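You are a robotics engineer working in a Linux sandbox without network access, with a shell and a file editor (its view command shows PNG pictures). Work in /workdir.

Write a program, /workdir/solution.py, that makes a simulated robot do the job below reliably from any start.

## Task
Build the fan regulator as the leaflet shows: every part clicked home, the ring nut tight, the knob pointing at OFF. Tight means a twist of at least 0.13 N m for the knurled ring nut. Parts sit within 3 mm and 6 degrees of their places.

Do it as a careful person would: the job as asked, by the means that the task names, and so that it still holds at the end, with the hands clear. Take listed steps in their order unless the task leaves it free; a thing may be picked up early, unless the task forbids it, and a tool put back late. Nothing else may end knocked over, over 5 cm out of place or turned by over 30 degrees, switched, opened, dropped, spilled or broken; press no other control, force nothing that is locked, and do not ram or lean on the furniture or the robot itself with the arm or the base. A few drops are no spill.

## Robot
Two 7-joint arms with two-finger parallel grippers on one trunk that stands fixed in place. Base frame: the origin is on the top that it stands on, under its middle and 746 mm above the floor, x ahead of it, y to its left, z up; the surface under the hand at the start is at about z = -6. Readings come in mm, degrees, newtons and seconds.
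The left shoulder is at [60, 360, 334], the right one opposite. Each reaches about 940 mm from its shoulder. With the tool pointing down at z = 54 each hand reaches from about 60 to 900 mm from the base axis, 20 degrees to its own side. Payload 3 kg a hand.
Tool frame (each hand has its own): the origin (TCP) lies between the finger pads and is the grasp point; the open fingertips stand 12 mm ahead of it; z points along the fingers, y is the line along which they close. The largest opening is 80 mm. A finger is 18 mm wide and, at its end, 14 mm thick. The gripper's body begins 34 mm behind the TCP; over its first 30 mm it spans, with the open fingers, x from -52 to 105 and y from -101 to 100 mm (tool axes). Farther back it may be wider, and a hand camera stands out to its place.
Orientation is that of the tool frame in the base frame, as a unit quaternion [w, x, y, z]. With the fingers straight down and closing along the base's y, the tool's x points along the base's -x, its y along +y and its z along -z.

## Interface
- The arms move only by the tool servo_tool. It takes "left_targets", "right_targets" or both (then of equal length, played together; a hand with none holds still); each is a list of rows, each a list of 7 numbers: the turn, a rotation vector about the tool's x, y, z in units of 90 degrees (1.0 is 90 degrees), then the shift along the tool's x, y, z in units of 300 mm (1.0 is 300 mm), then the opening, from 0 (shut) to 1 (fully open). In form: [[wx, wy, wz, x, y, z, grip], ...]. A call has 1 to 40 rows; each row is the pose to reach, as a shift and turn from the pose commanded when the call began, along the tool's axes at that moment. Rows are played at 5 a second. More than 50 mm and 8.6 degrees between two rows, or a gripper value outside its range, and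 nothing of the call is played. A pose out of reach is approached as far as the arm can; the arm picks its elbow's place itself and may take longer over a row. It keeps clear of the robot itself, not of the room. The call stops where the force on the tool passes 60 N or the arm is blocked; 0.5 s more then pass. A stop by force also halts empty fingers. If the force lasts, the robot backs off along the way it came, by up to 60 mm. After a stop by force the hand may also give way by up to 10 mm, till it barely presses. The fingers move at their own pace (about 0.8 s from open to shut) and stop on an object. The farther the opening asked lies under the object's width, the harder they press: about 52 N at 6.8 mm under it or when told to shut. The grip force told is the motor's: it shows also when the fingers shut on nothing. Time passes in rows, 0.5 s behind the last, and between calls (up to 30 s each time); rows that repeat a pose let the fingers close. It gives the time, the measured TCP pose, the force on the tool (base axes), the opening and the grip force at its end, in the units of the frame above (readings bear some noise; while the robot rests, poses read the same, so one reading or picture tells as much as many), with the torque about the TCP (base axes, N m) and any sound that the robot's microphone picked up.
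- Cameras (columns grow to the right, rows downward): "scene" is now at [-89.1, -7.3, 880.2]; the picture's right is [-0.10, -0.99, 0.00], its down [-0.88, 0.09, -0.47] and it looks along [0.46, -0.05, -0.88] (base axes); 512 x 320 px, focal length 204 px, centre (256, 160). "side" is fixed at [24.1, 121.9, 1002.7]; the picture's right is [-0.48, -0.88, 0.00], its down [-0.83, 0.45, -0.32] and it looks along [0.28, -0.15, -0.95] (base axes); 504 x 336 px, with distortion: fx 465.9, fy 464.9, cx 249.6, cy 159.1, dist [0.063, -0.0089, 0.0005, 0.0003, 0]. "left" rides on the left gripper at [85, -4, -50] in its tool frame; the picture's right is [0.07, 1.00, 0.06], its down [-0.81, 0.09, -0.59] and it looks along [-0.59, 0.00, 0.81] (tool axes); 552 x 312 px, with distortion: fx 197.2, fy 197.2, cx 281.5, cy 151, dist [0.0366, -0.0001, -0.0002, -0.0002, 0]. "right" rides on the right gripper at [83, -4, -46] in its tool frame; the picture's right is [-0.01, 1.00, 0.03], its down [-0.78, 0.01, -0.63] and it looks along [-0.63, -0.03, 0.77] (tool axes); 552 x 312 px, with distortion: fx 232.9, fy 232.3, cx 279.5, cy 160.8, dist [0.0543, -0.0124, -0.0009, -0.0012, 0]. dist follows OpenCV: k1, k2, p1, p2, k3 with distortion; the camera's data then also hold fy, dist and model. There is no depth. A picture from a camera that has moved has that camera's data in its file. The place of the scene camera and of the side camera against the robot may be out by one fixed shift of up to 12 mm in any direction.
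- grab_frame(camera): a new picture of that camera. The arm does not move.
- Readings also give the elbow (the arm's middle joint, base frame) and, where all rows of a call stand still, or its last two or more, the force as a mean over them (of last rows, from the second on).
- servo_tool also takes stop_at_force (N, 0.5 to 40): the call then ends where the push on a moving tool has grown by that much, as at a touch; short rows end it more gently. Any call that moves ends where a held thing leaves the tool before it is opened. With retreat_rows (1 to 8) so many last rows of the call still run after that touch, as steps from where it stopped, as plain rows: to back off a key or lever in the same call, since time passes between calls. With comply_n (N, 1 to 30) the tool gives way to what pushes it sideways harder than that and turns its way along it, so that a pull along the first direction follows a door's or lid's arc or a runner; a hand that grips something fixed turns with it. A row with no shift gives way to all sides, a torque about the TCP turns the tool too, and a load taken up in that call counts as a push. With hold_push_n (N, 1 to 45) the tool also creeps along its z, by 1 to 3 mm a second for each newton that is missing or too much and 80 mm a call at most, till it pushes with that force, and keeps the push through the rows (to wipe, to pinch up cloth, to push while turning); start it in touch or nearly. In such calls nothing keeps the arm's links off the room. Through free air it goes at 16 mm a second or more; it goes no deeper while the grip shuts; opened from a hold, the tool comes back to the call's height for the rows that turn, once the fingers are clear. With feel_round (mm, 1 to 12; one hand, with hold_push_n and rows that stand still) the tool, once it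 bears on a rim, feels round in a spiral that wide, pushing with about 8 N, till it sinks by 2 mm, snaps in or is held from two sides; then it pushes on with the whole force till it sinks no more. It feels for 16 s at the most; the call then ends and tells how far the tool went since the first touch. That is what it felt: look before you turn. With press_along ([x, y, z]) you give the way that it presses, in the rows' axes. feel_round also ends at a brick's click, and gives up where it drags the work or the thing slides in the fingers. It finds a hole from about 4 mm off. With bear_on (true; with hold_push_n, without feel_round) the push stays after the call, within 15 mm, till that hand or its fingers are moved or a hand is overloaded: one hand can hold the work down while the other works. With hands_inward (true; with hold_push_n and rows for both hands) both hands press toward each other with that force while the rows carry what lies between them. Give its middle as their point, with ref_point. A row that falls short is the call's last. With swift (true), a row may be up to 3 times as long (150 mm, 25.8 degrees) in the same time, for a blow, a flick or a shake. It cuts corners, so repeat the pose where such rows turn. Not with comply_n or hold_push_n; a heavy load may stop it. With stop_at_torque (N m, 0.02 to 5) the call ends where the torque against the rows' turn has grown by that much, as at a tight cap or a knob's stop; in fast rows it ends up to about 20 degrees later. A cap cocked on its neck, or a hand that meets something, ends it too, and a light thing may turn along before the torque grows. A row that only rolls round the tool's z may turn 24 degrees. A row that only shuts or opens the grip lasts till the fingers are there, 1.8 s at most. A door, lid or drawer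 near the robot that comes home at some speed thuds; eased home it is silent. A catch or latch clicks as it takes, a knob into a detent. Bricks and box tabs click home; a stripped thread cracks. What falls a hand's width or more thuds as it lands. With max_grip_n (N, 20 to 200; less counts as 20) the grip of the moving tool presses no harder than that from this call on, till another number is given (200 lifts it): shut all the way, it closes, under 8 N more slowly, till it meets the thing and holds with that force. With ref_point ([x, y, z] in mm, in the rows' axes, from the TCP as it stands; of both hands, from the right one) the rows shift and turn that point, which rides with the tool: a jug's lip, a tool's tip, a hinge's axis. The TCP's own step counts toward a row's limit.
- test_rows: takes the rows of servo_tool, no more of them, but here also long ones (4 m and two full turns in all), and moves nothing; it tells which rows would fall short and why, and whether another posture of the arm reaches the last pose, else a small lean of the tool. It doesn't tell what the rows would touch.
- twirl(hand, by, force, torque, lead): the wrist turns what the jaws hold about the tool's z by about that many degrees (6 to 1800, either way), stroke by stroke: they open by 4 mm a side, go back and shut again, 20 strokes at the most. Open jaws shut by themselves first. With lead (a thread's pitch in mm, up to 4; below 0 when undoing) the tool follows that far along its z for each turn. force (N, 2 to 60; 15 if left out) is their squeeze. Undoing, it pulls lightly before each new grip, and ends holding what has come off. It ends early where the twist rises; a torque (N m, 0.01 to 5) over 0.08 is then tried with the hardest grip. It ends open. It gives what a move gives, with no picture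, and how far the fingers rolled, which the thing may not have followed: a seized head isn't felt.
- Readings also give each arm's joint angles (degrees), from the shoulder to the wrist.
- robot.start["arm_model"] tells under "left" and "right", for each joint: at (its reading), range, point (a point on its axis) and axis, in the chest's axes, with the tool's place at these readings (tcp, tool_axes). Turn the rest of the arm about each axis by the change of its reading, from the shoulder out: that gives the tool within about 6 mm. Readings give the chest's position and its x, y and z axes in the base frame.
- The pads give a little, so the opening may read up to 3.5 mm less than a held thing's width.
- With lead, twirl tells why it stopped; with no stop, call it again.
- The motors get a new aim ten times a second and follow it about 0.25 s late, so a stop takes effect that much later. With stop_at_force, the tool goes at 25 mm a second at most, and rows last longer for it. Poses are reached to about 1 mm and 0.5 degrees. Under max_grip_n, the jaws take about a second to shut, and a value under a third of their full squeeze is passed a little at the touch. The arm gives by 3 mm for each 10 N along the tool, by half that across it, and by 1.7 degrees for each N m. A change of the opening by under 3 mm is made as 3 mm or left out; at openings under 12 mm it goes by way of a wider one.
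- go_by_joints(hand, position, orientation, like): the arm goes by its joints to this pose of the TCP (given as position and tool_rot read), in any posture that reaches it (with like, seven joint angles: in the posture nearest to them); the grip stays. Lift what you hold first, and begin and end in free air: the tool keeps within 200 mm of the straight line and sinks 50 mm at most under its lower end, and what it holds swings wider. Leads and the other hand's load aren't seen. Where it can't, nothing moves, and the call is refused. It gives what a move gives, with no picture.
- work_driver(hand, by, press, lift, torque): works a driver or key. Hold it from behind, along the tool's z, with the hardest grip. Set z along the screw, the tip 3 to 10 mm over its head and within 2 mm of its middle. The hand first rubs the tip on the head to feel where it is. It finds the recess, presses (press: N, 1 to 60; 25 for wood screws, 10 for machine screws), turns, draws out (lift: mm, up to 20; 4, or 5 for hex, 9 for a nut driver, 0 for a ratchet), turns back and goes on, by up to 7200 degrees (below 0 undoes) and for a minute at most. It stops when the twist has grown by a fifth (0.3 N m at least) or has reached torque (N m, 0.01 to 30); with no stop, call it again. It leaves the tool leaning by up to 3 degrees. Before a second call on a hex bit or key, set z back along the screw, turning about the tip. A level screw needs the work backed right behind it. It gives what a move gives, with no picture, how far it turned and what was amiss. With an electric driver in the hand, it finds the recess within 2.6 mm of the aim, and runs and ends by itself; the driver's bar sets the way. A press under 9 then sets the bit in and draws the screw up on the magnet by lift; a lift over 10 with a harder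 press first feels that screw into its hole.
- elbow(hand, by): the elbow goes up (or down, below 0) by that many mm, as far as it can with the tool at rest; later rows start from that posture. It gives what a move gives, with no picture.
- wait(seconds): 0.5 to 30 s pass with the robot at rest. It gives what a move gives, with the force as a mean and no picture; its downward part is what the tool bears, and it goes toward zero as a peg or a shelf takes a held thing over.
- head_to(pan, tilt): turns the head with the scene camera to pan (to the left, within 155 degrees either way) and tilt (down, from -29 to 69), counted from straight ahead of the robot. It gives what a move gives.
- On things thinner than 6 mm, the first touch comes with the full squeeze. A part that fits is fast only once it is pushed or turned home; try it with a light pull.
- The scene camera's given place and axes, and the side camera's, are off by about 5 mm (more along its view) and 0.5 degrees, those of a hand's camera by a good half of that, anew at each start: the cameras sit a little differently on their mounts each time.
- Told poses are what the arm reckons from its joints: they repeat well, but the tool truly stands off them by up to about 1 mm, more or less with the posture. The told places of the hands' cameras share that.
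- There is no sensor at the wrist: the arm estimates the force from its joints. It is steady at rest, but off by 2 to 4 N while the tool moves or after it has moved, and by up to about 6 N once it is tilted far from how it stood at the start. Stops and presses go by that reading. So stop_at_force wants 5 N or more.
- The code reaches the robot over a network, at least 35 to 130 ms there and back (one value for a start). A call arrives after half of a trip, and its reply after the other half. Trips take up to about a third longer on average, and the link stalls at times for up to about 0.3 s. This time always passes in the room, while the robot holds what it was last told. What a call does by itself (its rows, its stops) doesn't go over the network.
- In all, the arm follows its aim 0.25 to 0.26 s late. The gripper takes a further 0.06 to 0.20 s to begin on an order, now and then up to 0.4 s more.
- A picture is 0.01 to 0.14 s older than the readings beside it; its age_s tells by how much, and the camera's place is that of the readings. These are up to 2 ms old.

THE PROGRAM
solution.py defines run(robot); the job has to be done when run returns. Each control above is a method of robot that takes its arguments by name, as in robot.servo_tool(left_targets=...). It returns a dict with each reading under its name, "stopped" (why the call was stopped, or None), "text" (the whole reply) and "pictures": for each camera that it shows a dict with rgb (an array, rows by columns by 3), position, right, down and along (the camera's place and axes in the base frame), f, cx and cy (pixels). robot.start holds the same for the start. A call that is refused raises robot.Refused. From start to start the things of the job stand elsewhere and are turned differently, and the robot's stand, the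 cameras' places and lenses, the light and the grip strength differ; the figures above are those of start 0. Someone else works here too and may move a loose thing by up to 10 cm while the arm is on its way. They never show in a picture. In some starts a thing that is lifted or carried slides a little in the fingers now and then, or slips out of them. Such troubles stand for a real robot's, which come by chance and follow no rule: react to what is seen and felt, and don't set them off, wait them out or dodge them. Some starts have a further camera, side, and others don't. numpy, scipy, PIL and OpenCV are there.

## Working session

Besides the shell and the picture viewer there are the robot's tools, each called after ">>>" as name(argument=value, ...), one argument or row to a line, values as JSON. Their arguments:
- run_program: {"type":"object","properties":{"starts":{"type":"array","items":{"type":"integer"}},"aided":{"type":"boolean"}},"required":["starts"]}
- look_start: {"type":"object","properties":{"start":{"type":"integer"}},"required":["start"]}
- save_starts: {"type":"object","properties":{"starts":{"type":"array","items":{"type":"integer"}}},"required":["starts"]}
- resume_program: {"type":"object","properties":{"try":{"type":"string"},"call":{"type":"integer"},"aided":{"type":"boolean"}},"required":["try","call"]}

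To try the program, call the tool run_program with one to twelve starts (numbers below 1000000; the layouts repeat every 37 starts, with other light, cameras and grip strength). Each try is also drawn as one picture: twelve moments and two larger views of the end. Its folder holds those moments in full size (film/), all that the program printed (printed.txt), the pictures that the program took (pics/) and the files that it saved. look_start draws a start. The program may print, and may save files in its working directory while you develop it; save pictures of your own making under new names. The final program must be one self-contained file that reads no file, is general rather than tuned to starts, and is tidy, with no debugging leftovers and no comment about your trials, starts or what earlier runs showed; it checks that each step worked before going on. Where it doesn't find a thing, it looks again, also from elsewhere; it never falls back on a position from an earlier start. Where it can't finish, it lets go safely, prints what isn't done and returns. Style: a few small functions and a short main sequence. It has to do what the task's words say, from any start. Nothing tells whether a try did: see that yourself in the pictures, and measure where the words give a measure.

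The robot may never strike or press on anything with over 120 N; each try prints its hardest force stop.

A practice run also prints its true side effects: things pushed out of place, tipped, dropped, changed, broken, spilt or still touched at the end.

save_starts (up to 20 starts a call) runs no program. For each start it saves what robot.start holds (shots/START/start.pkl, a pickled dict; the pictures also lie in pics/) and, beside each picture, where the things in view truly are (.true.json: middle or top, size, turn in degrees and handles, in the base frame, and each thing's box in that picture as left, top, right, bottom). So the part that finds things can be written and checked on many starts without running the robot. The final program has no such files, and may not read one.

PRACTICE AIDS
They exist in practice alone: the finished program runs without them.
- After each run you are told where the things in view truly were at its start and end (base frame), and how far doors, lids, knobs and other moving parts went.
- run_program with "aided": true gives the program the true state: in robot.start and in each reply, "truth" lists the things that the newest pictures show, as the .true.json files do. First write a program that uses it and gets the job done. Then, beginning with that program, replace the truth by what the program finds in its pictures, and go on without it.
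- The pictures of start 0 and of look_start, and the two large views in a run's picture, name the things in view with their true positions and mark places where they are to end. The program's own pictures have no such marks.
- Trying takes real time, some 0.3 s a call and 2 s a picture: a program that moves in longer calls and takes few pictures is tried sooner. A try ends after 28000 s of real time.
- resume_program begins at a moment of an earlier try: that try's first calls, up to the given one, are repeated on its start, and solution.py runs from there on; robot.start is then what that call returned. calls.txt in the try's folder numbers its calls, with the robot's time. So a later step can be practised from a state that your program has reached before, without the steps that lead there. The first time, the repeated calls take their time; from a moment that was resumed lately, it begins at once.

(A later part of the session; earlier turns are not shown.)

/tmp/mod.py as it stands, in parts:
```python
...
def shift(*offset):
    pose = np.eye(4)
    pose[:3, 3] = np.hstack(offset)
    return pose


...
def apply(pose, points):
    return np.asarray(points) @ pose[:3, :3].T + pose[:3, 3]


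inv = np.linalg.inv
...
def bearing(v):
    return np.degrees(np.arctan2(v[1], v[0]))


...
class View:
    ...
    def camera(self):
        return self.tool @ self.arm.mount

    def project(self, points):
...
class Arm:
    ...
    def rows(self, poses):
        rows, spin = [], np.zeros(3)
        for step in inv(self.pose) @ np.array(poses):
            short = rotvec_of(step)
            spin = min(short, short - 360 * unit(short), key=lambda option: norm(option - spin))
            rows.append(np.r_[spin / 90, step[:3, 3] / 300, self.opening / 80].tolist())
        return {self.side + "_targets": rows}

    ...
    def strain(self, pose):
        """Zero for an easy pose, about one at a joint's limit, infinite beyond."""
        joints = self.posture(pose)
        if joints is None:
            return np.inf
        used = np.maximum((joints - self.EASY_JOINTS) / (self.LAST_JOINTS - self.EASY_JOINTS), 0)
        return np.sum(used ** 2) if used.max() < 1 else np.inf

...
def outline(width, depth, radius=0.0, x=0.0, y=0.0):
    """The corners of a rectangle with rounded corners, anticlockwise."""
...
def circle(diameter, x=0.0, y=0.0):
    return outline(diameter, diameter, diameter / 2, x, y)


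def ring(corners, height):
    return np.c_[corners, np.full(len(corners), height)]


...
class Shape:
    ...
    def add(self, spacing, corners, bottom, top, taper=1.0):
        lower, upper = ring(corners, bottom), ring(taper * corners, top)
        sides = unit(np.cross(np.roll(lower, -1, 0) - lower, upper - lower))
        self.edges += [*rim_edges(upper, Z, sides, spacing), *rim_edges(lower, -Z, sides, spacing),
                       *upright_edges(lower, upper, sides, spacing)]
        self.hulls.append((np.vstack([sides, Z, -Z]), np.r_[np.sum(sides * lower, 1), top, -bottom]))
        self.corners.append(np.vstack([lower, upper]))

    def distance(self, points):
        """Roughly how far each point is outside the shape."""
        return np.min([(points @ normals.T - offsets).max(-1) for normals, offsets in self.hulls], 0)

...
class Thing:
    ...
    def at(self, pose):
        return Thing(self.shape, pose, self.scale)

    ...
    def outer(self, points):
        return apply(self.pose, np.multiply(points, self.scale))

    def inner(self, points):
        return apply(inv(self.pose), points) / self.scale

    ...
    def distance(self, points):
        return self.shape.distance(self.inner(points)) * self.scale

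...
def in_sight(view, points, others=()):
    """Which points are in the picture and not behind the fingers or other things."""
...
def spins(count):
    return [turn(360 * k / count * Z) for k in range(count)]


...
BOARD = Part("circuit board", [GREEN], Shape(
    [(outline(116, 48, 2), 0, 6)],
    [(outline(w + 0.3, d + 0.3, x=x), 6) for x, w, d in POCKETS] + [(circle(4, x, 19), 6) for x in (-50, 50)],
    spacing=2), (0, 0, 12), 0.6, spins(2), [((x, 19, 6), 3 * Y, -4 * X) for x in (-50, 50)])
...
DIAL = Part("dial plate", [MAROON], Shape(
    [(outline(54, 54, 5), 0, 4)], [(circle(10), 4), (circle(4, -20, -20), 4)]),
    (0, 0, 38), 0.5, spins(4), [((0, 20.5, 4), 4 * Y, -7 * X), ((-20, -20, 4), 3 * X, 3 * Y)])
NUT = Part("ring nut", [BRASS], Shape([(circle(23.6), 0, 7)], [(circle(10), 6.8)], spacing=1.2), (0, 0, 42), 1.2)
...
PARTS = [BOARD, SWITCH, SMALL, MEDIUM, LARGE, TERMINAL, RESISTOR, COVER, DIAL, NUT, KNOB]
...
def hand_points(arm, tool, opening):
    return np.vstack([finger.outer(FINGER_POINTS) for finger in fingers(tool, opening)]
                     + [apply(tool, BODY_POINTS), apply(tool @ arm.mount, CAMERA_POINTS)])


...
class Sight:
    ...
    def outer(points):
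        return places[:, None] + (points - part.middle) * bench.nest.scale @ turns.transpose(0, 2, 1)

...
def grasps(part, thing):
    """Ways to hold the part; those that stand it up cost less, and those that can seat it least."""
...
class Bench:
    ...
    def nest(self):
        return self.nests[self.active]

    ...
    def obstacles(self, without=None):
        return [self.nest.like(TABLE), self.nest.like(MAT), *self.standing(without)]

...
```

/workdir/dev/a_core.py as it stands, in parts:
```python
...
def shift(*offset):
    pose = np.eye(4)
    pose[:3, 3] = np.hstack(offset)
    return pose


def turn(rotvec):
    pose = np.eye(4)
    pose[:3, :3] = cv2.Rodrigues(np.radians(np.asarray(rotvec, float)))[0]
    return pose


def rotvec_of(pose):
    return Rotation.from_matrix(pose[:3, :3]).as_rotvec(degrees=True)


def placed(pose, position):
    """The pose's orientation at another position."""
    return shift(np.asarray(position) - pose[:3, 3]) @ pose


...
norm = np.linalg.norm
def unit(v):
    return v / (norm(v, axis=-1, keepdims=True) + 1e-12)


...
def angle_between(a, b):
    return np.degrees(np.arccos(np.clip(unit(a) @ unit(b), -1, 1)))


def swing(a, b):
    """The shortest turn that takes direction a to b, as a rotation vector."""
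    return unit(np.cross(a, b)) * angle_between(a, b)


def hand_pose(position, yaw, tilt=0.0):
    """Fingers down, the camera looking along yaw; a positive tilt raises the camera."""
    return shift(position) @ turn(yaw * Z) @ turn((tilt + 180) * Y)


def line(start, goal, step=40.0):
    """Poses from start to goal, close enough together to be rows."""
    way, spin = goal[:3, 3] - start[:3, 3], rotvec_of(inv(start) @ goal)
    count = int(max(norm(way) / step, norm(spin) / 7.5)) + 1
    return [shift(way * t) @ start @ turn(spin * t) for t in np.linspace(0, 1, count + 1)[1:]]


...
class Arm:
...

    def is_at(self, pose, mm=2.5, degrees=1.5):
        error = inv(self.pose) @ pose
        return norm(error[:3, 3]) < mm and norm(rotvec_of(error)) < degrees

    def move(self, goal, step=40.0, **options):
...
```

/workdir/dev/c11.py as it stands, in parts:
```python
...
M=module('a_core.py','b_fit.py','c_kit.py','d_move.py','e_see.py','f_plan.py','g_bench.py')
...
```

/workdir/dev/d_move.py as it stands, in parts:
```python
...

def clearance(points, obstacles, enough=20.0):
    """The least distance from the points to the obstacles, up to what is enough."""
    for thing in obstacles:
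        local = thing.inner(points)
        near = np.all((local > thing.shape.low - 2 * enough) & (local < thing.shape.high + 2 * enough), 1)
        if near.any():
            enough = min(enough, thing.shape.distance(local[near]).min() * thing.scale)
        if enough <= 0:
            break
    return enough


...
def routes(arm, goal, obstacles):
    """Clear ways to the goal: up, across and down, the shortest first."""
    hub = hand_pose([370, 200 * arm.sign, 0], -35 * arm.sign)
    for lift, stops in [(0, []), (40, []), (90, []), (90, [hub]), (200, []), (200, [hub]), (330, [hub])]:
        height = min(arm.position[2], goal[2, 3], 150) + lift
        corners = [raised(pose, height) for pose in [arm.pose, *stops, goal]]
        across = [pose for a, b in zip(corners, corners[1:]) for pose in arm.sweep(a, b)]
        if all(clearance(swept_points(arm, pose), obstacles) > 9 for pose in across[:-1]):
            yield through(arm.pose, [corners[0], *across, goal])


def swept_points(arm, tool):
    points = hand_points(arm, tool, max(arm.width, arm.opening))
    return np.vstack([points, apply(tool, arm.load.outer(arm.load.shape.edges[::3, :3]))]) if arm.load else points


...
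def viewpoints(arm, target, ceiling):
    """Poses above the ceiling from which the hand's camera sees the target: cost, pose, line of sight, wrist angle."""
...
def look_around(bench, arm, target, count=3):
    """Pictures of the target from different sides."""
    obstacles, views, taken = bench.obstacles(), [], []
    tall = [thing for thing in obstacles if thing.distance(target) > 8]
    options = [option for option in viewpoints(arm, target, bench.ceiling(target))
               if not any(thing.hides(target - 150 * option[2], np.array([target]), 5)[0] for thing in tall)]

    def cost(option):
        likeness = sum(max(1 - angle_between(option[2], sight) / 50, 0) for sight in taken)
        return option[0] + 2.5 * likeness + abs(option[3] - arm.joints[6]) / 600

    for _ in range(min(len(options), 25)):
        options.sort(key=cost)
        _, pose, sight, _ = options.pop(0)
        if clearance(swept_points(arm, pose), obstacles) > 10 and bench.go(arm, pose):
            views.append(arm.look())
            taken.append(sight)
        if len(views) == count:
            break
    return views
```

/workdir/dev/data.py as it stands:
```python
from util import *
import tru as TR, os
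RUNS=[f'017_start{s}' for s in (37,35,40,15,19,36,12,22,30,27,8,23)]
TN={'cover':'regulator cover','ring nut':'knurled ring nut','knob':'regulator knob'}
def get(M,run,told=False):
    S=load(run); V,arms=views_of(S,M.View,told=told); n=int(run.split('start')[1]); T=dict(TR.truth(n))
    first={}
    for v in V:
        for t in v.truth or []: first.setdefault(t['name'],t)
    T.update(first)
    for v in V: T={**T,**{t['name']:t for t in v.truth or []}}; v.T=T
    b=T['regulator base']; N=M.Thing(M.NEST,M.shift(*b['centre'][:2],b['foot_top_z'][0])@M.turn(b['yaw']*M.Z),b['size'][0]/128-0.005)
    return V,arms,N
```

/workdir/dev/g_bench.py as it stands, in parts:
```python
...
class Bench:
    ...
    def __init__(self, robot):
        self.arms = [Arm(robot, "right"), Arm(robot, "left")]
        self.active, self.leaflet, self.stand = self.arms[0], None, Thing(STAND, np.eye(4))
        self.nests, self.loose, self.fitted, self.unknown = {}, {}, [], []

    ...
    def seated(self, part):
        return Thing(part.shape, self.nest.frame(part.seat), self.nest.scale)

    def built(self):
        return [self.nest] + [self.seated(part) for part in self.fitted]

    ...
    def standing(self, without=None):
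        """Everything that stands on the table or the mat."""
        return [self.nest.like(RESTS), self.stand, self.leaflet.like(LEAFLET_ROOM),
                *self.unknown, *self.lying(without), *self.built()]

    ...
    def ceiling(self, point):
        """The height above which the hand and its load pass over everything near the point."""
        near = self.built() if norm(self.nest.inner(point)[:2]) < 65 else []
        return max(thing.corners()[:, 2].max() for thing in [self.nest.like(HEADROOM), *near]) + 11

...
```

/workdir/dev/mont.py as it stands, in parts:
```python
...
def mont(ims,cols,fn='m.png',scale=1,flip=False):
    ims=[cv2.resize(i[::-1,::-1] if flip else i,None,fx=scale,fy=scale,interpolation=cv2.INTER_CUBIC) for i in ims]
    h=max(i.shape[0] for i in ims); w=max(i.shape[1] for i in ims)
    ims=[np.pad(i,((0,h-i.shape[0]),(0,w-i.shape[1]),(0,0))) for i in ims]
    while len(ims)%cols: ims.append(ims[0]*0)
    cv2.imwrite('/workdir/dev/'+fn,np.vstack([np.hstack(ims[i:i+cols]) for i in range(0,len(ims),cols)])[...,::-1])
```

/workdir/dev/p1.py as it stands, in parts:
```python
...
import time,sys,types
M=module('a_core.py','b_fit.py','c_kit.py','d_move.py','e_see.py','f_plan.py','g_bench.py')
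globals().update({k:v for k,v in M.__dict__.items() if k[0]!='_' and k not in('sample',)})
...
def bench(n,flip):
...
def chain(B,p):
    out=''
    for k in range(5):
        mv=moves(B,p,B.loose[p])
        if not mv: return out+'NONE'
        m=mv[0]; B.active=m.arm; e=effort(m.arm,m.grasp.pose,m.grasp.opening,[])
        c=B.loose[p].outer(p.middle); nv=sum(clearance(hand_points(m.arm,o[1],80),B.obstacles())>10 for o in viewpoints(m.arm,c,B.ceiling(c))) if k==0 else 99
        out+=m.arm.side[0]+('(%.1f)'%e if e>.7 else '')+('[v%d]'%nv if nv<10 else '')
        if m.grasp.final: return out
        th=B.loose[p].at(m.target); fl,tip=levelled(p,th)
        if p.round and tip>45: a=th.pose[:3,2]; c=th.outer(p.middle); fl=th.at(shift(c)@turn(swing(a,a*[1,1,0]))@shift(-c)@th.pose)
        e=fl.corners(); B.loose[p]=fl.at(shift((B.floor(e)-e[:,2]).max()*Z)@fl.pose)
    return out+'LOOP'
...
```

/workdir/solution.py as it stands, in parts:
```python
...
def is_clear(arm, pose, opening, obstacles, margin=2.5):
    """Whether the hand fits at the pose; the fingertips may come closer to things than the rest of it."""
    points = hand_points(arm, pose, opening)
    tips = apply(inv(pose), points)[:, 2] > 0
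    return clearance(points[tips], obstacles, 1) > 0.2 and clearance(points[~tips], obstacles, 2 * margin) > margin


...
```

```bash
cd /workdir/dev && export OMP_NUM_THREADS=1; python -m cProfile -s tottime p1.py "[2]" 1 | head -25
```

```text
2 cir:r rot:l(0.9)l sma:NONE[457. 287.  -1.] med:lll lar:ll ter:ll cer:lll cov:l dia:l rin:l kno:l 20s
         21081157 function calls (21064463 primitive calls) in 21.059 seconds

   Ordered by: internal time

   ncalls  tottime  percall  cumtime  percall filename:lineno(function)
   414751    1.857    0.000    1.857    0.000 {method 'reduce' of 'numpy.ufunc' objects}
    26708    1.685    0.000    8.505    0.000 mod.py:232(forward)
   319813    1.489    0.000    1.524    0.000 mod.py:51(apply)
   216107    1.273    0.000    1.273    0.000 {Rodrigues}
     6157    1.242    0.000    4.698    0.001 mod.py:614(clearance)
   688193    1.022    0.000    1.400    0.000 _twodim_base_impl.py:176(eye)
   401439    0.664    0.000    1.078    0.000 shape_base.py:295(hstack)
    69441    0.659    0.000    1.043    0.000 _index_tricks_impl.py:344(__getitem__)
    26708    0.648    0.000    2.117    0.000 mod.py:42(rotvec_of)
   122489    0.612    0.000    1.328    0.000 _linalg.py:557(inv)
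   397539    0.590    0.000    2.749    0.000 mod.py:30(shift)
    26708    0.472    0.000    0.946    0.000 numeric.py:2373(isclose)
   216107    0.462    0.000    2.231    0.000 mod.py:36(turn)
     5737    0.451    0.000   13.160    0.002 mod.py:242(posture)
    33181    0.451    0.000    1.571    0.000 numeric.py:1556(cross)
     2866    0.397    0.000    1.037    0.000 mod.py:967(grasp_on)
   199246    0.373    0.000    0.587    0.000 numeric.py:1420(normalize_axis_tuple)
    99543    0.283    0.000    0.985    0.000 numeric.py:1482(moveaxis)
   688831    0.256    0.000    0.256    0.000 {built-in method numpy.zeros}
```

```bash
cd /workdir/dev && export OMP_NUM_THREADS=1; python p1.py "range(0,37,2)" 1 >/tmp/o0 2>&1 & python p1.py "range(1,37,2)" -1 >/tmp/o1 2>&1; wait; cat /tmp/o0 /tmp/o1
```

```text
0 cir:r rot:rrr sma:lll med:lll lar:rr ter:rrr cer:rrr cov:r dia:r rin:l[v7] kno:l 25s
2 cir:r rot:l(0.9)l sma:NONE[457. 287.  -1.] med:lll lar:ll ter:ll cer:lll cov:l dia:l rin:l kno:l 18s
4 cir:r rot:rrr sma:rr med:rr lar:rr ter:rrr cer:rrr cov:rrr dia:l rin:NONE[ 177. -321.   -6.] kno:l 27s
6 cir:r rot:lr sma:rrr med:rrr lar:lr cer:rrr cov:r dia:r rin:l kno:r 15s
8 cir:r rot:rr sma:lll med:lll lar:r(0.9)r ter:rrr cer:rrr cov:r dia:l rin:NONE[ 107. -251.  -10.] kno:l 20s
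10 cir:r rot:rr sma:ll med:lll lar:rr ter:rrr cer:rrr cov:l dia:l rin:l[v3]l kno:l 26s
12 cir:r rot:l(0.9)l sma:ll med:lll lar:lll ter:lll cer:lll cov:l dia:l rin:l kno:ll 33s
14 cir:l rot:rr sma:ll med:lll lar:ll ter:lll cer:ll cov:ll dia:l rin:l kno:l 18s
16 cir:r rot:rr sma:rr med:rr lar:rr ter:lll cer:rr cov:rr dia:l rin:NONE[ 151. -260.   -3.] kno:l 21s
18 cir:l rot:rr sma:rrr med:rrr lar:l(0.9)l ter:ll cer:lll cov:r dia:r rin:l kno:l 34s
20 cir:r rot:rr sma:rrr med:rrr lar:llr ter:NONE[198. -28.   2.] cer:rrr cov:NONE[405. 122.   9.] dia:r rin:l kno:r 27s
22 cir:r rot:rr sma:ll med:lll lar:rrr ter:rr cer:ll cov:NONE[456. -18.  10.] dia:l rin:l kno:lll 19s
24 cir:r rot:ll sma:lll med:NONE[463.  35.  -3.] lar:rrr ter:rr cer:NONE[173. -44.  -3.] cov:r dia:l rin:l kno:l 17s
26 cir:r rot:rr sma:rr med:rrr lar:ll ter:NONE[ 156. -210.    2.] cer:lll cov:l dia:l kno:l 10s
28 cir:r rot:rrr sma:rrr med:rr lar:rrr ter:rrr cer:rrr cov:r dia:r rin:l kno:l 17s
30 cir:r rot:r[v7]rr sma:rrr med:rrr lar:r[v0]rr ter:rrr cer:llll cov:l dia:l rin:l kno:lll 47s
32 cir:r rot:rr sma:rr med:lll lar:ll ter:lll cer:lll cov:ll dia:l rin:l[v1] kno:l 20s
34 cir:r rot:ll sma:rr med:rr lar:ll ter:rr cer:rrr cov:r dia:r rin:l kno:l 23s
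36 cir:r rot:rr sma:rrr med:ll lar:rrr ter:rrr cer:NONE[ 215. -125.   -3.] cov:r dia:r rin:lll kno:l 24s
1 cir:r rot:rr sma:rrr med:rr lar:rr ter:rr cer:rrr cov:rr dia:r rin:l kno:l 16s
3 cir:r rot:rrr sma:rr med:rrr lar:r[v7]rr ter:rrr cer:rr cov:rr dia:r rin:l kno:ll 33s
5 cir:r rot:rr sma:rrr med:ll lar:lll ter:lll cer:ll cov:l dia:l rin:l kno:l 28s
7 cir:r rot:rr sma:rrr med:rr lar:rrr ter:rrr cer:rrr cov:rr dia:r rin:NONE[ 229. -262.    4.] kno:l 18s
9 cir:l rot:ll sma:ll med:ll lar:ll ter:rrr cer:rll cov:NONE[434. -42.   6.] dia:l rin:l kno:l 21s
11 cir:r rot:ll sma:lr(0.9)r med:rr lar:rrr ter:l(0.8)l cer:rrr cov:r dia:l rin:l kno:l 40s
13 cir:NONE[342. 227.  20.] rot:rr sma:rrr med:rrr lar:NONE[198. 382.   3.] ter:r(1.3)r cer:rrr cov:r(1.0) dia:r rin:l kno:l 24s
15 cir:r rot:rrr sma:rrr med:NONE[504. -75.  -2.] lar:rr ter:rrr cer:rrr cov:r dia:l rin:NONE[ 183. -350.   -6.] kno:l 12s
17 cir:r(0.9) rot:rr sma:rrr med:NONE[461. 124.  -2.] lar:llr ter:rr cer:rr cov:r dia:r rin:NONE[ 290. -179.    2.] kno:r 22s
19 cir:r rot:rr sma:rr med:rrr lar:rrr ter:rr cer:rr cov:r dia:r rin:l kno:l 30s
21 cir:r rot:rr sma:rr med:rrr lar:rr ter:rr cer:rrr cov:r dia:r rin:l kno:l 19s
23 cir:r rot:rr sma:rrr med:rr lar:rrr ter:rrr cer:rr cov:r dia:r rin:l[v7] kno:ll 22s
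25 cir:r rot:rrr sma:NONE[459. 178.   2.] med:rr lar:rrr ter:rrr cer:llll cov:l dia:l rin:l[v1]l kno:l 33s
27 cir:r rot:l(1.0)l sma:rrr med:lr lar:lll ter:rrr cer:rr cov:rr dia:r rin:r kno:r 86s
29 cir:r rot:rr sma:rrr med:rrr lar:ll ter:lll cer:lll cov:l dia:l kno:l 20s
31 cir:r rot:rr sma:rl(0.7)l med:ll lar:ll ter:ll cer:rrr cov:r dia:r rin:l kno:l 27s
33 cir:r rot:ll sma:lll med:NONE[478.  43.  -1.] lar:ll ter:lll cer:lll cov:NONE[434. -74.   6.] dia:l rin:l[v5] kno:l 16s
35 cir:r rot:rr sma:rrr med:r(1.1)r lar:ll ter:rrr cer:rrr cov:r dia:r rin:l[v5]l kno:l 20s
```

```bash
cd /workdir/dev && cat > p4.py <<'E'
from p1 import *
for n,name in eval(sys.argv[1]):
    B=bench(n,-1 if n%2 else 1); p=getattr(M,name)
    for o in PARTS[:PARTS.index(p)]: B.loose.pop(o,0); B.fitted.append(o)
    th=B.loose[p]; names=['table','mat','rests','stand','leaf']+[o.name for o in B.loose if o is not p]+['nest']+['F'+o.name for o in B.fitted]+['self']
    print(n,name,th.outer(p.middle),B.nest.inner(th.outer(p.middle)),'axis in nest',B.nest.pose[:3,:3].T@th.pose[:3,2],round(th.scale,3),'nest yaw %.0f'%bearing(B.nest.pose[:3,0]),B.nest.position); a=B.arms[0]; rows=[]
    for g in grasps(p,th):
        P=hand_points(a,g.pose,g.opening); L=apply(inv(g.pose),P); need=np.where(L[:,2]>0,.2,2.5); st=[round(float(max(a.strain(g.pose),a.strain(shift(60*Z)@g.pose))),1) for a in B.arms]
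        bad=[(k,round(float(d.min()),1),L[d.argmin()].round().tolist()) for k,o in zip(names,B.obstacles(p)+[th]) for d in [o.distance(P)-need] if d.min()<0]
        rows.append((-sum(b[1] for b in bad)+20*(min(st)>9),round(float(g.cost),2),g.pose[:3,2],int(g.width),int(g.opening),int(g.tilt),st,bad))
    for r in sorted(rows,key=lambda r:r[:2])[:int(sys.argv[2])]: print('   ',*r[1:])
E
export OMP_NUM_THREADS=1; python p4.py "[(2,'SMALL'),(20,'TERMINAL'),(20,'COVER'),(22,'COVER'),(24,'MEDIUM'),(24,'RESISTOR'),(26,'TERMINAL'),(36,'RESISTOR'),(9,'COVER'),(13,'BOARD'),(13,'LARGE'),(15,'MEDIUM'),(17,'MEDIUM'),(25,'SMALL'),(33,'MEDIUM'),(33,'COVER')]" 2 > /tmp/o0 & python p4.py "[(4,'NUT'),(8,'NUT'),(16,'NUT'),(7,'NUT'),(15,'NUT'),(17,'NUT')]" 3 >/tmp/o1; wait; cat /tmp/o0 /tmp/o1
```

```text
2 SMALL [462.   282.    -0.75] [-215.38  132.5    -8.  ] axis in nest [0.75 0.66 0.  ] 0.969 nest yaw -88 [341.  69.   7.]
    1.48 [ 0.56  0.52 -0.64] 14 30 50 [inf, 0.7] [('mat', -6.6, [-52.0, 20.0, -45.0]), ('rests', -2.6, [-43.0, -20.0, -57.0])]
    1.73 [ 0.56  0.52 -0.64] 14 22 50 [inf, 0.7] [('mat', -6.6, [-52.0, 20.0, -45.0]), ('rests', -2.6, [-43.0, -20.0, -57.0])]
20 TERMINAL [193. -34.   2.] [ 161.45 -147.68   -7.  ] axis in nest [ 0.67 -0.74  0.  ] 1.0 nest yaw -84 [323. 142.   9.]
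    0.37 [-0. -0. -1.] 15 31 0 [0.1, 0.0] [('mat', -4.6, [9.0, -16.0, 8.0])]
    0.37 [-0. -0. -1.] 15 31 0 [0.9, 0.0] [('mat', -4.6, [-9.0, 16.0, 8.0])]
20 COVER [405. 122.  24.] [28.46 79.46 15.  ] axis in nest [0. 0. 1.] 1.0 nest yaw -84 [323. 142.   9.]
    -0.92 [-0.    0.26 -0.97] 58 74 14 [inf, 0.0] [('leaf', -10.4, [-24.0, 103.0, -32.0])]
    -0.92 [-0.    0.26 -0.97] 58 74 -15 [0.0, inf] [('leaf', -10.4, [24.0, -103.0, -32.0])]
22 COVER [456.   -18.    24.65] [-20.86  95.61  15.  ] axis in nest [0. 0. 1.] 0.977 nest yaw -89 [363. -40.  10.]
    -0.99 [ 0.02 -0.26 -0.97] 56 72 -15 [inf, 0.0] [('leaf', -6.2, [24.0, 103.0, -32.0])]
    -0.99 [ 0.02 -0.26 -0.97] 56 72 14 [0.0, 0.8] [('leaf', -6.2, [-24.0, -103.0, -32.0])]
24 MEDIUM [469.    29.    -2.62] [-46.17 132.2   -7.  ] axis in nest [0.56 0.83 0.  ] 0.945 nest yaw -101 [338.  10.   4.]
    1.89 [ 0.37 -0.37 -0.85] 20 28 31 [0.0, inf] [('mat', -3.5, [-9.0, 28.0, 8.0]), ('leaf', -2.0, [24.0, -103.0, -32.0])]
    1.74 [ 0.37 -0.37 -0.85] 20 28 31 [0.0, inf] [('mat', -3.6, [-9.0, 28.0, 8.0]), ('leaf', -2.2, [24.0, -103.0, -32.0])]
24 RESISTOR [177.   -50.    -3.09] [  94.8  -155.07   -7.5 ] axis in nest [0.74 0.67 0.  ] 0.945 nest yaw -101 [338.  10.   4.]
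    1.65 [ 0.45  0.27 -0.85] 15 23 32 [inf, 0.0] [('mat', -2.0, [2.0, 26.0, 12.0])]
    1.91 [-0.36 -0.22 -0.91] 15 23 -25 [0.0, 0.1] [('mat', -2.5, [9.0, 26.0, 8.0])]
26 TERMINAL [ 163.   -207.      2.05] [ 200.86 -149.99   -7.  ] axis in nest [-0.57  0.82  0.  ] 0.992 nest yaw -102 [350. -43.   9.]
    0.78 [-0. -0. -1.] 19 35 0 [inf, 0.0] [('mat', -4.5, [9.0, 21.0, 8.0])]
    0.79 [-0. -0. -1.] 19 35 0 [inf, 0.0] [('mat', -4.5, [9.0, 21.0, 8.0])]
36 RESISTOR [ 208.   -129.     -3.38] [ 146.67 -153.56   -7.5 ] axis in nest [ 0.47 -0.88  0.  ] 0.984 nest yaw -85 [346.  28.   4.]
    2.0 [-0.44 -0.29 -0.85] 31 39 31 [0.0, 0.0] [('mat', -2.7, [-9.0, -34.0, 8.0])]
    1.68 [-0.44 -0.29 -0.85] 31 39 31 [0.0, 0.0] [('mat', -3.2, [-9.0, -34.0, 5.0])]
9 COVER [434.   -42.    20.41] [130.69  85.29  15.  ] axis in nest [0. 0. 1.] 0.961 nest yaw -94 [361.  89.   6.]
    -5.38 [-0. -0. -1.] 55 71 0 [inf, 0.0] [('leaf', -18.6, [-24.0, 103.0, -32.0])]
    -5.38 [ 0.  0. -1.] 55 71 0 [0.0, inf] [('leaf', -18.6, [24.0, -103.0, -32.0])]
13 BOARD [342.   227.    22.95] [-215.7    43.82   15.  ] axis in nest [0. 0. 1.] 0.93 nest yaw -83 [326.  23.   9.]
    -7.1 [ 0.08 -0.25 -0.97] 44 60 14 [0.0, 0.9] [('rotary switch', -2.2, [-9.0, -37.0, 1.0])]
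    -7.1 [ 0.08 -0.25 -0.97] 44 60 -15 [inf, 0.8] [('rotary switch', -2.2, [9.0, 37.0, 1.0])]
13 LARGE [192.   375.     3.42] [-393.37  -96.92   -6.  ] axis in nest [ 0.69 -0.72  0.  ] 0.93 nest yaw -83 [326.  23.   9.]
    2.0 [-0.48 -0.6  -0.64] 25 41 49 [inf, 0.8] [('stand', -4.0, [95.0, 24.0, -38.0])]
    2.25 [-0.48 -0.6  -0.64] 25 33 49 [inf, 0.8] [('stand', -4.0, [95.0, 24.0, -38.0])]
15 MEDIUM [504.   -67.    -1.56] [ 27.   157.38  -7.  ] axis in nest [-0.98 -0.19  0.  ] 0.938 nest yaw -101 [364. -14.   5.]
    1.74 [ 0.53  0.   -0.85] 15 23 31 [0.9, 0.2] [('leaf', -1.6, [95.0, 27.0, -36.0])]
    1.9 [ 0.53  0.   -0.85] 15 23 31 [0.9, 0.2] [('leaf', -2.1, [95.0, 27.0, -36.0])]
17 MEDIUM [467. 119.  -2.] [ 75.81 126.44  -7.53] axis in nest [0.79 0.62 0.  ] 0.93 nest yaw -80 [339. 168.   5.]
    1.65 [ 0.35  0.39 -0.85] 15 31 31 [0.8, 0.0] [('mat', -5.4, [-5.0, -26.0, 12.0])]
    1.9 [ 0.35  0.39 -0.85] 15 23 31 [0.8, 0.0] [('mat', -5.4, [-5.0, -26.0, 12.0])]
25 SMALL [456.   172.     2.44] [-167.03  128.82   -8.  ] axis in nest [ 0.9  -0.44  0.  ] 0.945 nest yaw -89 [337.  12.  10.]
    1.01 [ 0.23 -0.11 -0.97] 14 22 -15 [0.4, 0.5] [('mat', -4.0, [9.0, -25.0, 8.0])]
    1.55 [ 0.48 -0.22 -0.85] 14 22 31 [0.0, inf] [('mat', -4.1, [-9.0, 25.0, 5.0])]
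33 MEDIUM [474.    36.    -0.62] [-42.45 137.01  -7.  ] axis in nest [ 0.88 -0.47  0.  ] 0.945 nest yaw -94 [342.   5.   6.]
    1.64 [ 0.45 -0.28 -0.85] 16 32 31 [0.0, inf] [('leaf', -6.6, [24.0, -103.0, -32.0]), ('cover', -2.6, [-12.0, 92.0, -32.0])]
    1.89 [ 0.45 -0.28 -0.85] 16 24 31 [0.0, inf] [('leaf', -6.6, [24.0, -103.0, -32.0]), ('cover', -2.6, [-12.0, 92.0, -32.0])]
33 COVER [434.   -74.    20.18] [ 76.58 102.91  15.  ] axis in nest [0. 0. 1.] 0.945 nest yaw -94 [342.   5.   6.]
    -0.62 [ 0.17 -0.5  -0.85] 54 70 31 [0.0, 1.0] [('leaf', -3.4, [24.0, -103.0, -32.0])]
    -0.37 [ 0.17 -0.5  -0.85] 54 62 31 [0.0, 1.0] [('leaf', -3.4, [24.0, -103.0, -32.0])]
4 NUT [ 177.   -321.     -2.97] [409.74 -89.87  -8.5 ] axis in nest [0. 0. 1.] 0.938 nest yaw -101 [333.  40.   5.]
    -2.59 [-0.42 -0.04 -0.91] 22 38 -25 [inf, 0.0] [('stand', -5.9, [-53.0, 20.0, -45.0])]
    -2.34 [-0.42 -0.04 -0.91] 22 30 -25 [inf, 0.0] [('stand', -5.9, [-53.0, 20.0, -45.0])]
    -2.59 [-0.39 -0.15 -0.91] 22 38 -25 [inf, 0.0] [('mat', -2.7, [103.0, -1.0, -43.0]), ('stand', -3.5, [-52.0, 0.0, -45.0])]
8 NUT [ 107.   -251.     -6.17] [ 325.71 -165.89   -8.5 ] axis in nest [0. 0. 1.] 0.961 nest yaw -102 [328.  22.   2.]
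    -2.44 [-0.1  -0.41 -0.91] 22 30 -25 [inf, 0.2] [('mat', -0.1, [9.0, 29.0, 1.0]), ('stand', -10.8, [-52.0, -20.0, -45.0])]
    -2.44 [-0.2  -0.37 -0.91] 22 30 -25 [inf, 0.1] [('mat', -3.0, [100.0, 19.0, -42.0]), ('stand', -9.7, [-53.0, 10.0, -45.0])]
    -2.69 [-0.2  -0.37 -0.91] 22 38 -25 [inf, 0.1] [('mat', -4.3, [9.0, 33.0, 5.0]), ('stand', -9.7, [-53.0, 10.0, -45.0])]
16 NUT [ 151.  -260.    -0.1] [ 364.7 -143.    -8.5] axis in nest [0. 0. 1.] 0.953 nest yaw -99 [340.  62.   8.]
    -2.81 [-0.16 -0.2  -0.97] 22 38 -15 [inf, 0.0] [('stand', -2.6, [-53.0, 0.0, -45.0])]
    -2.56 [-0.16 -0.2  -0.97] 22 30 -15 [inf, 0.0] [('stand', -2.6, [-53.0, 0.0, -45.0])]
    -2.81 [-0.21 -0.15 -0.97] 22 38 -15 [inf, 0.0] [('stand', -4.8, [-52.0, 20.0, -45.0])]
7 NUT [ 227. -261.    6.] [ 355.24 -130.43   -1.08] axis in nest [-0.19 -0.74  0.64] 0.93 nest yaw -94 [371.  60.   7.]
    2.41 [-0.62  0.47 -0.63] 21 37 9 [0.3, inf] [('table', -0.2, [-9.0, -33.0, 12.0]), ('mat', -1.0, [-9.0, 19.0, 12.0])]
    2.01 [-0.29  0.36 -0.89] 21 37 15 [inf, 0.0] [('table', -0.3, [9.0, 33.0, 12.0]), ('mat', -1.1, [9.0, -19.0, 12.0])]
    2.12 [-0.39  0.4  -0.83] 21 37 -8 [inf, 0.0] [('table', -0.3, [-9.0, -33.0, 12.0]), ('mat', -1.1, [-9.0, 19.0, 12.0])]
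15 NUT [ 183.   -350.     -2.97] [ 388.65 -121.13   -8.5 ] axis in nest [0. 0. 1.] 0.938 nest yaw -101 [364. -14.   5.]
    -2.59 [-0.42  0.04 -0.91] 22 38 -25 [inf, 0.0] [('stand', -5.3, [-53.0, 20.0, -45.0])]
    -2.34 [-0.42  0.04 -0.91] 22 30 -25 [inf, 0.0] [('stand', -5.3, [-53.0, 20.0, -45.0])]
    -2.59 [-0.42 -0.07 -0.91] 22 38 -25 [inf, 0.0] [('mat', -3.2, [94.0, -2.0, -38.0]), ('stand', -3.6, [-52.0, -20.0, -45.0])]
17 NUT [ 292. -177.    4.] [ 356.68 -114.23   -1.08] axis in nest [-0.58  0.64  0.5 ] 0.93 nest yaw -80 [339. 168.   5.]
    -2.79 [-0.19  0.11 -0.97] 21 29 50 [inf, 0.0] [('table', -0.2, [-2.0, 29.0, 12.0]), ('mat', -1.5, [9.0, -15.0, 12.0])]
    -2.49 [-0.19  0.11 -0.97] 21 29 50 [inf, 0.0] [('table', -0.2, [-2.0, 29.0, 12.0]), ('mat', -1.5, [9.0, -15.0, 12.0])]
    -2.19 [-0.19  0.11 -0.97] 21 29 50 [inf, 0.0] [('table', -0.2, [-2.0, 29.0, 12.0]), ('mat', -1.5, [9.0, -15.0, 12.0])]
```

```bash
cd /workdir/dev && cat > f_plan.py <<'E'


# ---------------------------------------------------------------- planning grasps

TILT_RANGE = (-25, 50)
PAD = np.array(list(itertools.product(np.arange(-8.5, 9), [0], np.arange(-5.5, 12))))
PAD_SHIFTS = np.array(sorted(itertools.product(np.arange(-16, 16.1, 0.4), [0], np.arange(-30, 4, 0.4)), key=norm))

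# Held is the part's pose in the shut hand, tilt that of the hand as it sets the part down.
Grasp = collections.namedtuple("Grasp", "cost pose opening held width tilt final")
Move = collections.namedtuple("Move", "arm grasp target")


def closing_lines(part, thing):
    """The roughly level lines along which the jaws can close on the part."""
    x, y, z = thing.pose[:3, :3].T
    lines = [x, y, z]
    if part.round:
        level = unit(np.cross(z, Z)) if abs(z[2]) < 0.97 else x
        lines = [apply(turn(angle * z), level) for angle in range(0, 180, 15)] + [z]
    return [sign * line for line in lines for sign in (1, -1) if abs(line[2]) < 0.6]


def turnings(part, thing, hand):
    """The faces that this hand can bring uppermost, each with the tilt at which it then sets the part down."""
    closing, axis = hand[:3, 1], thing.pose[:3, 2]
    first = axis if abs(closing @ axis) < 0.5 else unit(Z - closing[2] * closing) if part.round else thing.pose[:3, 0]
    for quarter in range(4):
        face = apply(turn(90 * quarter * closing), first)
        wanted = bearing([-face @ hand[:3, 2], face @ hand[:3, 0]])
        if abs(wanted - np.clip(wanted, *TILT_RANGE)) < 16 and (face @ axis > axis[2] + 0.1 or face[2] > 0.7):
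            yield face, np.clip(wanted, *TILT_RANGE)


def grasp_on(part, thing, hand, aim, margins):
    """The hand's pose with the pads as near the aim as the fingertips' margins allow, and the area that they hold."""
    corners = thing.outer(part.shape.corners[0])
    places, allowed = aim + (PAD_SHIFTS - 3 * Z) @ hand[:3, :3].T, True
    for up, margin in margins:
        allowed &= places @ up - abs(up @ hand[:3, :3]) @ [9, 0, 12] >= (corners @ up).min() + margin
    pose = placed(hand, places[allowed.argmax()])
    pad = apply(pose, PAD + (np.ptp(corners @ hand[:3, 1]) / 2 - 0.7) * Y)
    return pose, np.sum(thing.distance(pad) < 0) * allowed.any()


def square_grasps(part, thing, offsets=(0,)):
    """Ways to hold the part squarely; those that stand it up cost less, and those that can seat it least."""
    corners, (_, lengthwise, axis) = thing.outer(part.shape.corners[0]), thing.pose[:3, :3].T
    for closing, tilt in itertools.product(closing_lines(part, thing), (0, 15, -15, 32, *TILT_RANGE)):
        level = hand_pose([0, 0, 0], bearing(closing) - 90)
        hand = turn(swing(level[:3, 1], closing)) @ level @ turn(tilt * Y)
        length, width, height = np.ptp(corners @ np.c_[level[:3, 0], closing, Z], axis=0)
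        ready = (axis[2] > 0.99 and abs(tilt) < (40 if part in (BOARD, DIAL) else 6)
                 and (abs(closing @ lengthwise) > 0.99 or part.round or part is DIAL))
        for (face, end_tilt), final, rise, offset in itertools.product(
                turnings(part, thing, hand), {False, ready}, {0, 3, 6, max(height - 7, 0)}, offsets):
            margins = [(Z, min(0.8, part.free) + rise), (-(hand @ turn(-end_tilt * Y))[:3, 2], part.free if final else 0.8)]
            pose, area = grasp_on(part, thing, hand, thing.outer(part.middle) + offset * length * level[:3, 0], margins)
            if area >= 22 and width < 72:
                cost = abs(tilt) / 60 + 20 / area + rise / 10 + 3 * abs(offset) + abs(closing[2]) - 4 * (face @ axis + final)
                yield Grasp(cost, pose, min(width + 16, 80), inv(pose) @ thing.pose, width, end_tilt, final)


def easy_grasps(part, thing):
    for grasp in square_grasps(part, thing):
        yield from (grasp, grasp._replace(cost=grasp.cost + 0.3, opening=grasp.width + 8))


def awkward_grasps(part, thing):
    """Ways to get the part out of a corner: the jaws come off its middle or askew, and square it as they shut."""
    corners, middle = thing.outer(part.shape.corners[0]), thing.outer(part.middle)
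    yaws = [0] if part.round and abs(thing.pose[2, 2]) > 0.97 else (0, 15, -15, 30, -30, 45)
    rolls = (0, 10, -10, 18, -18) if np.ptp(corners[:, 2]) > 20 else [0]
    for grasp in square_grasps(part, thing, (0, 0.13, -0.13, 0.26, -0.26)):
        carried_level = abs(angle_between(grasp.pose[:3, 2], -Z) - abs(grasp.tilt)) < 8 and not grasp.final
        for yaw, roll in itertools.product(yaws, rolls) if carried_level else [(0, 0)]:
            pose = shift(middle) @ turn(yaw * Z) @ turn(roll * grasp.pose[:3, 0]) @ shift(-middle) @ grasp.pose
            span = np.ptp(corners @ pose[:3, 1])
            for aside, room in [(0, 14), (0, 7)] + [(side * aside, 7) for aside in (12, 25) for side in (1, -1)]:
                if span + room + 2 * abs(aside) <= 81:
                    yield grasp._replace(cost=grasp.cost + abs(yaw) / 60 + abs(roll) / 20 + abs(aside) / 25 + 4 / room,
                                         pose=pose @ shift(aside * Y), opening=min(span + room + 2 * abs(aside), 80))


def effort(arm, pose, opening, obstacles):
    """The arm's strain in lowering the hand to the pose; infinite where the hand doesn't fit there."""
    points = hand_points(arm, pose, opening)
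    points[(points - pose[:3, 3]) @ pose[:3, 2] > 0, 2] += 2.3  # The fingertips may come near the ground.
    if clearance(points, obstacles, 2.5) < 2.5:
        return np.inf
    return max(arm.strain(pose), arm.strain(shift(60 * Z) @ pose))


def stages(bench, part, arm):
    """Free places on the mat, the roomiest and handiest first."""
    radius = norm(part.shape.high - part.shape.low) / 2
    spots = bench.nest.outer(np.mgrid[-280:281:20, radius - 120:100 - radius:15, :1].T.reshape(-1, 3))
    room = np.min([thing.distance(spots + 5 * Z) for thing in bench.standing()], 0) - radius
    score = np.minimum(room, 50) - norm(spots[:, :2] - [330, 60 * arm.sign], axis=1) / 10
    for _ in range(6):
        spot = spots[score.argmax()]
        score[norm(spots - spot, axis=1) < 50] = -np.inf
        yield spot


def set_downs(bench, part, grasp, arm):
    """Efforts and poses in which this grasp can set the part down so that the hand can take it further."""
    others = bench.obstacles(without=part)
    for spot, yaw in itertools.product(stages(bench, part, arm), range(0, 360, 30)):
        there = bench.loose[part].at(hand_pose(spot, yaw, grasp.tilt) @ grasp.held)
        there = there.at(shift(spot - [*there.outer(part.middle)[:2], there.corners()[:, 2].min()]) @ there.pose)
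        strain, (x, _, z) = effort(arm, there.pose @ inv(grasp.held), grasp.width + 20, others), there.pose[:3, :3].T
        if strain < 0.6 and clearance(there.outer(part.shape.edges[:, :3]), bench.standing(part), 6) == 6 and any(
                all(effort(arm, hand_pose(spot + off, bearing(way), tilt), part.size[1] + 16, others) < 0.6
                    for off in ring(outline(16, 16), 16))
                for way, tilt in ([(x, 0), (-x, 0)] if abs(z[2]) > 0.7 else zip((-z, z), TILT_RANGE))):
            yield strain, there.pose


def seats(bench, part, grasp, arm):
    """Efforts and poses in which this grasp can seat the part. The nut goes on with the wrist straight."""
    seat = bench.seated(part).pose
    if part is NUT:
        seat = seat @ turn((bearing(seat[:3, 3] - arm.shoulder) - bearing(-(seat @ inv(grasp.held))[:3, 0])) * Z)
    for spin in spins(2 if part.small and not part.round else 1):
        others = bench.obstacles(without=part)[:-len(bench.built())]
        yield effort(arm, seat @ spin @ inv(grasp.held), grasp.width + 8, others), seat @ spin


def moves(bench, part, grasps, count=5):
    """The best of the grasps' ways to bring the part a step nearer to its seat."""
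    options, served, obstacles = [], set(), bench.obstacles()
    for grasp, arm in itertools.product(sorted(grasps(part, bench.loose[part]), key=lambda g: g.cost), bench.arms):
        kind = arm, grasp.pose[:3, :3].tobytes(), grasp.tilt, grasp.final
        if options and grasp.cost > (options[-1][0] if len(options) == count else options[0][0] + 1):
            break
        cost = np.inf if kind in served else grasp.cost + effort(arm, grasp.pose, grasp.opening, obstacles)
        if cost < np.inf:
            cost += 0.5 * (arm is not bench.active) + 2 * sum(are_near(grasp.pose, pose, 15, 12) for pose in bench.mishaps)
            served.add(kind)
            targets = itertools.islice((seats if grasp.final else set_downs)(bench, part, grasp, arm), 2)
            options += [(cost + strain, Move(arm, grasp, target)) for strain, target in targets if strain < np.inf]
            options = sorted(options, key=lambda option: option[0])[:count]
    moves.debug = options  # DEBUG
    return [move for _, move in options]
E
python - <<'E'
s=open('a_core.py').read()
s=s.replace('''    def is_at(self, pose, mm=2.5, degrees=1.5):
        error = inv(self.pose) @ pose
        return norm(error[:3, 3]) < mm and norm(rotvec_of(error)) < degrees
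''','''    def is_at(self, pose, mm, degrees):
        return are_near(self.pose, pose, mm, degrees)
''').replace('''def hand_pose(''','''def are_near(a, b, mm, degrees):
    return norm(a[:3, 3] - b[:3, 3]) < mm and norm(rotvec_of(inv(a) @ b)) < degrees


def hand_pose(''').replace("pose[:3, 3] = np.hstack(offset)","pose[:3, 3] = offset[0] if len(offset) == 1 else offset")
open('a_core.py','w').write(s)
s=open('d_move.py').read()
s=s.replace('''    for thing in obstacles:
        local = thing.inner(points)
        near = np.all((local > thing.shape.low - 2 * enough) & (local < thing.shape.high + 2 * enough), 1)
        if near.any():
            enough = min(enough, thing.shape.distance(local[near]).min() * thing.scale)
        if enough <= 0:
            break
    return enough
''','''    for thing in obstacles:
        local = thing.inner(points)
        near = (local > thing.shape.low - margin) & (local < thing.shape.high + margin)
        near = near[:, 0] & near[:, 1] & near[:, 2]
        if near.any() and thing.shape.distance(local[near]).min() < margin:
            return False
    return True
''').replace('''def clearance(points, obstacles, enough=20.0):
    """The least distance from the points to the obstacles, up to what is enough."""
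''','''def is_clear(points, obstacles, margin):
''').replace("clearance(swept_points(arm, pose), obstacles) > 9","is_clear(swept_points(arm, pose), obstacles, 9)").replace("clearance(swept_points(arm, pose), obstacles) > 10","is_clear(swept_points(arm, pose), obstacles, 10)")
open('d_move.py','w').write(s)
s=open('f_plan.py').read()
s=s.replace("if clearance(points, obstacles, 2.5) < 2.5:","if not is_clear(points, obstacles, 2.5):").replace("clearance(there.outer(part.shape.edges[:, :3]), bench.standing(part), 6) == 6","is_clear(there.outer(part.shape.edges[:, :3]), bench.standing(part), 6)")
open('f_plan.py','w').write(s)
s=open('g_bench.py').read()
s=s.replace("self.nests, self.loose, self.fitted, self.unknown = {}, {}, [], []","self.nests, self.loose, self.fitted, self.unknown, self.mishaps, self.doubts = {}, {}, [], [], [], []")
open('g_bench.py','w').write(s)
s=open('p1.py').read()
s=s.replace("mv=moves(B,p,B.loose[p])\n","mv=moves(B,p,easy_grasps)\n        if not mv: t=time.time(); mv=moves(B,p,awkward_grasps); out+='{%.1f %.0fs}'%(mv[0].grasp.cost if mv else 0,time.time()-t)\n").replace("clearance(hand_points(m.arm,o[1],80),B.obstacles())>10","is_clear(hand_points(m.arm,o[1],80),B.obstacles(),10)")
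open('p1.py','w').write(s)
E
grep -n "shift(\*\|shift([a-z_0-9.-]*, " *.py | grep -v "^[cp][0-9]" | head
cat > p5.py <<'E'
from p1 import *
for n,name in eval(sys.argv[1]):
    B=bench(n,-1 if n%2 else 1); p=getattr(M,name)
    for o in PARTS[:PARTS.index(p)]: B.loose.pop(o,0); B.fitted.append(o)
    c=B.loose[p].outer(p.middle); nv=[sum(is_clear(hand_points(a,o[1],80),B.obstacles(),10) for o in viewpoints(a,c,B.ceiling(c))) for a in B.arms]
    print(n,name,nv,chain(B,p),flush=True)
E
export OMP_NUM_THREADS=1; python p5.py "[(2,'SMALL'),(20,'TERMINAL'),(20,'COVER'),(22,'COVER'),(24,'MEDIUM'),(24,'RESISTOR'),(26,'TERMINAL'),(36,'RESISTOR'),(9,'COVER'),(13,'BOARD'),(13,'LARGE')]" > /tmp/o0 2>&1 & python p5.py "[(4,'NUT'),(8,'NUT'),(16,'NUT'),(7,'NUT'),(15,'NUT'),(17,'NUT'),(15,'MEDIUM'),(17,'MEDIUM'),(25,'SMALL'),(33,'MEDIUM'),(33,'COVER'),(30,'LARGE'),(32,'NUT')]" >/tmp/o1 2>&1; wait; cat /tmp/o0 /tmp/o1
```

```text
a_core.py:30:def shift(*offset):
data.py:12:    b=T['regulator base']; N=M.Thing(M.NEST,M.shift(*b['centre'][:2],b['foot_top_z'][0])@M.turn(b['yaw']*M.Z),b['size'][0]/128-0.005)
2 SMALL [29, 23] {1.2 3s}rrr
20 TERMINAL [58, 65] {1.6 1s}rrr
20 COVER [41, 31] {-0.3 2s}rr
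22 COVER [40, 42] {-0.5 2s}rr
24 MEDIUM [22, 25] {0.9 1s}rrr
24 RESISTOR [59, 63] {1.2 2s}rrr
26 TERMINAL [21, 21] {2.0 4s}lll
36 RESISTOR [43, 63] {0.9 4s}lll
9 COVER [35, 30] {-0.4 1s}rr
13 BOARD [59, 41] {-6.7 0s}r
13 LARGE [0, 19] {2.2 5s}r[v0]rr
4 NUT [16, 0] {0.0 6s}NONE
8 NUT [13, 2] {0.0 5s}NONE
16 NUT [19, 4] {-1.4 5s}l[v4]l
7 NUT [24, 22] {-1.6 5s}ll
15 NUT [18, 0] {0.0 4s}NONE
17 NUT [54, 71] {-2.6 1s}ll
15 MEDIUM [20, 21] {1.7 2s}rrr
17 MEDIUM [29, 29] {1.7 2s}rrr
25 SMALL [27, 25] {1.4 1s}rrr
33 MEDIUM [19, 21] {2.4 4s}rrr
33 COVER [37, 36] {-0.9 3s}rr
30 LARGE [0, 19] r[v0]rr
32 NUT [18, 1] l[v1]
```

```bash
cd /workdir/dev && cat > p6.py <<'E'
from c11 import *
ims=[]
for r in ('017_start15','017_start8'):
    V,B=bench(r)
    sc=[]
    for v in V:
        P=M.ring(M.circle(196,60,-360),20); P=P[((v.camera[:3,3]-P)*(P-[60,-360,20])).sum(1)>-500]
        P=np.vstack([P,P+[0,0,60]])
        sc.append(M.in_sight(v,P).mean()-np.linalg.norm(v.camera[:3,3]-[60,-360,20])/3000)
    for i in np.argsort(sc)[::-1][:3]:
        v=V[i]; im=cv2.resize(gam(v.rgb,.9),None,fx=1.5,fy=1.5,interpolation=cv2.INTER_CUBIC)
        for z in (2,40,80,120,200):
            a=np.radians(np.arange(0,360,3)); P=np.c_[60+98*np.cos(a),-360+98*np.sin(a),0*a+z]
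            for p in v.project(P)*1.5: cv2.circle(im,(int(p[0]),int(p[1])),1,(255,0,255),-1)
        ims.append(im)
mont(ims,2)
E
python p6.py
```

```text
(no output)
```

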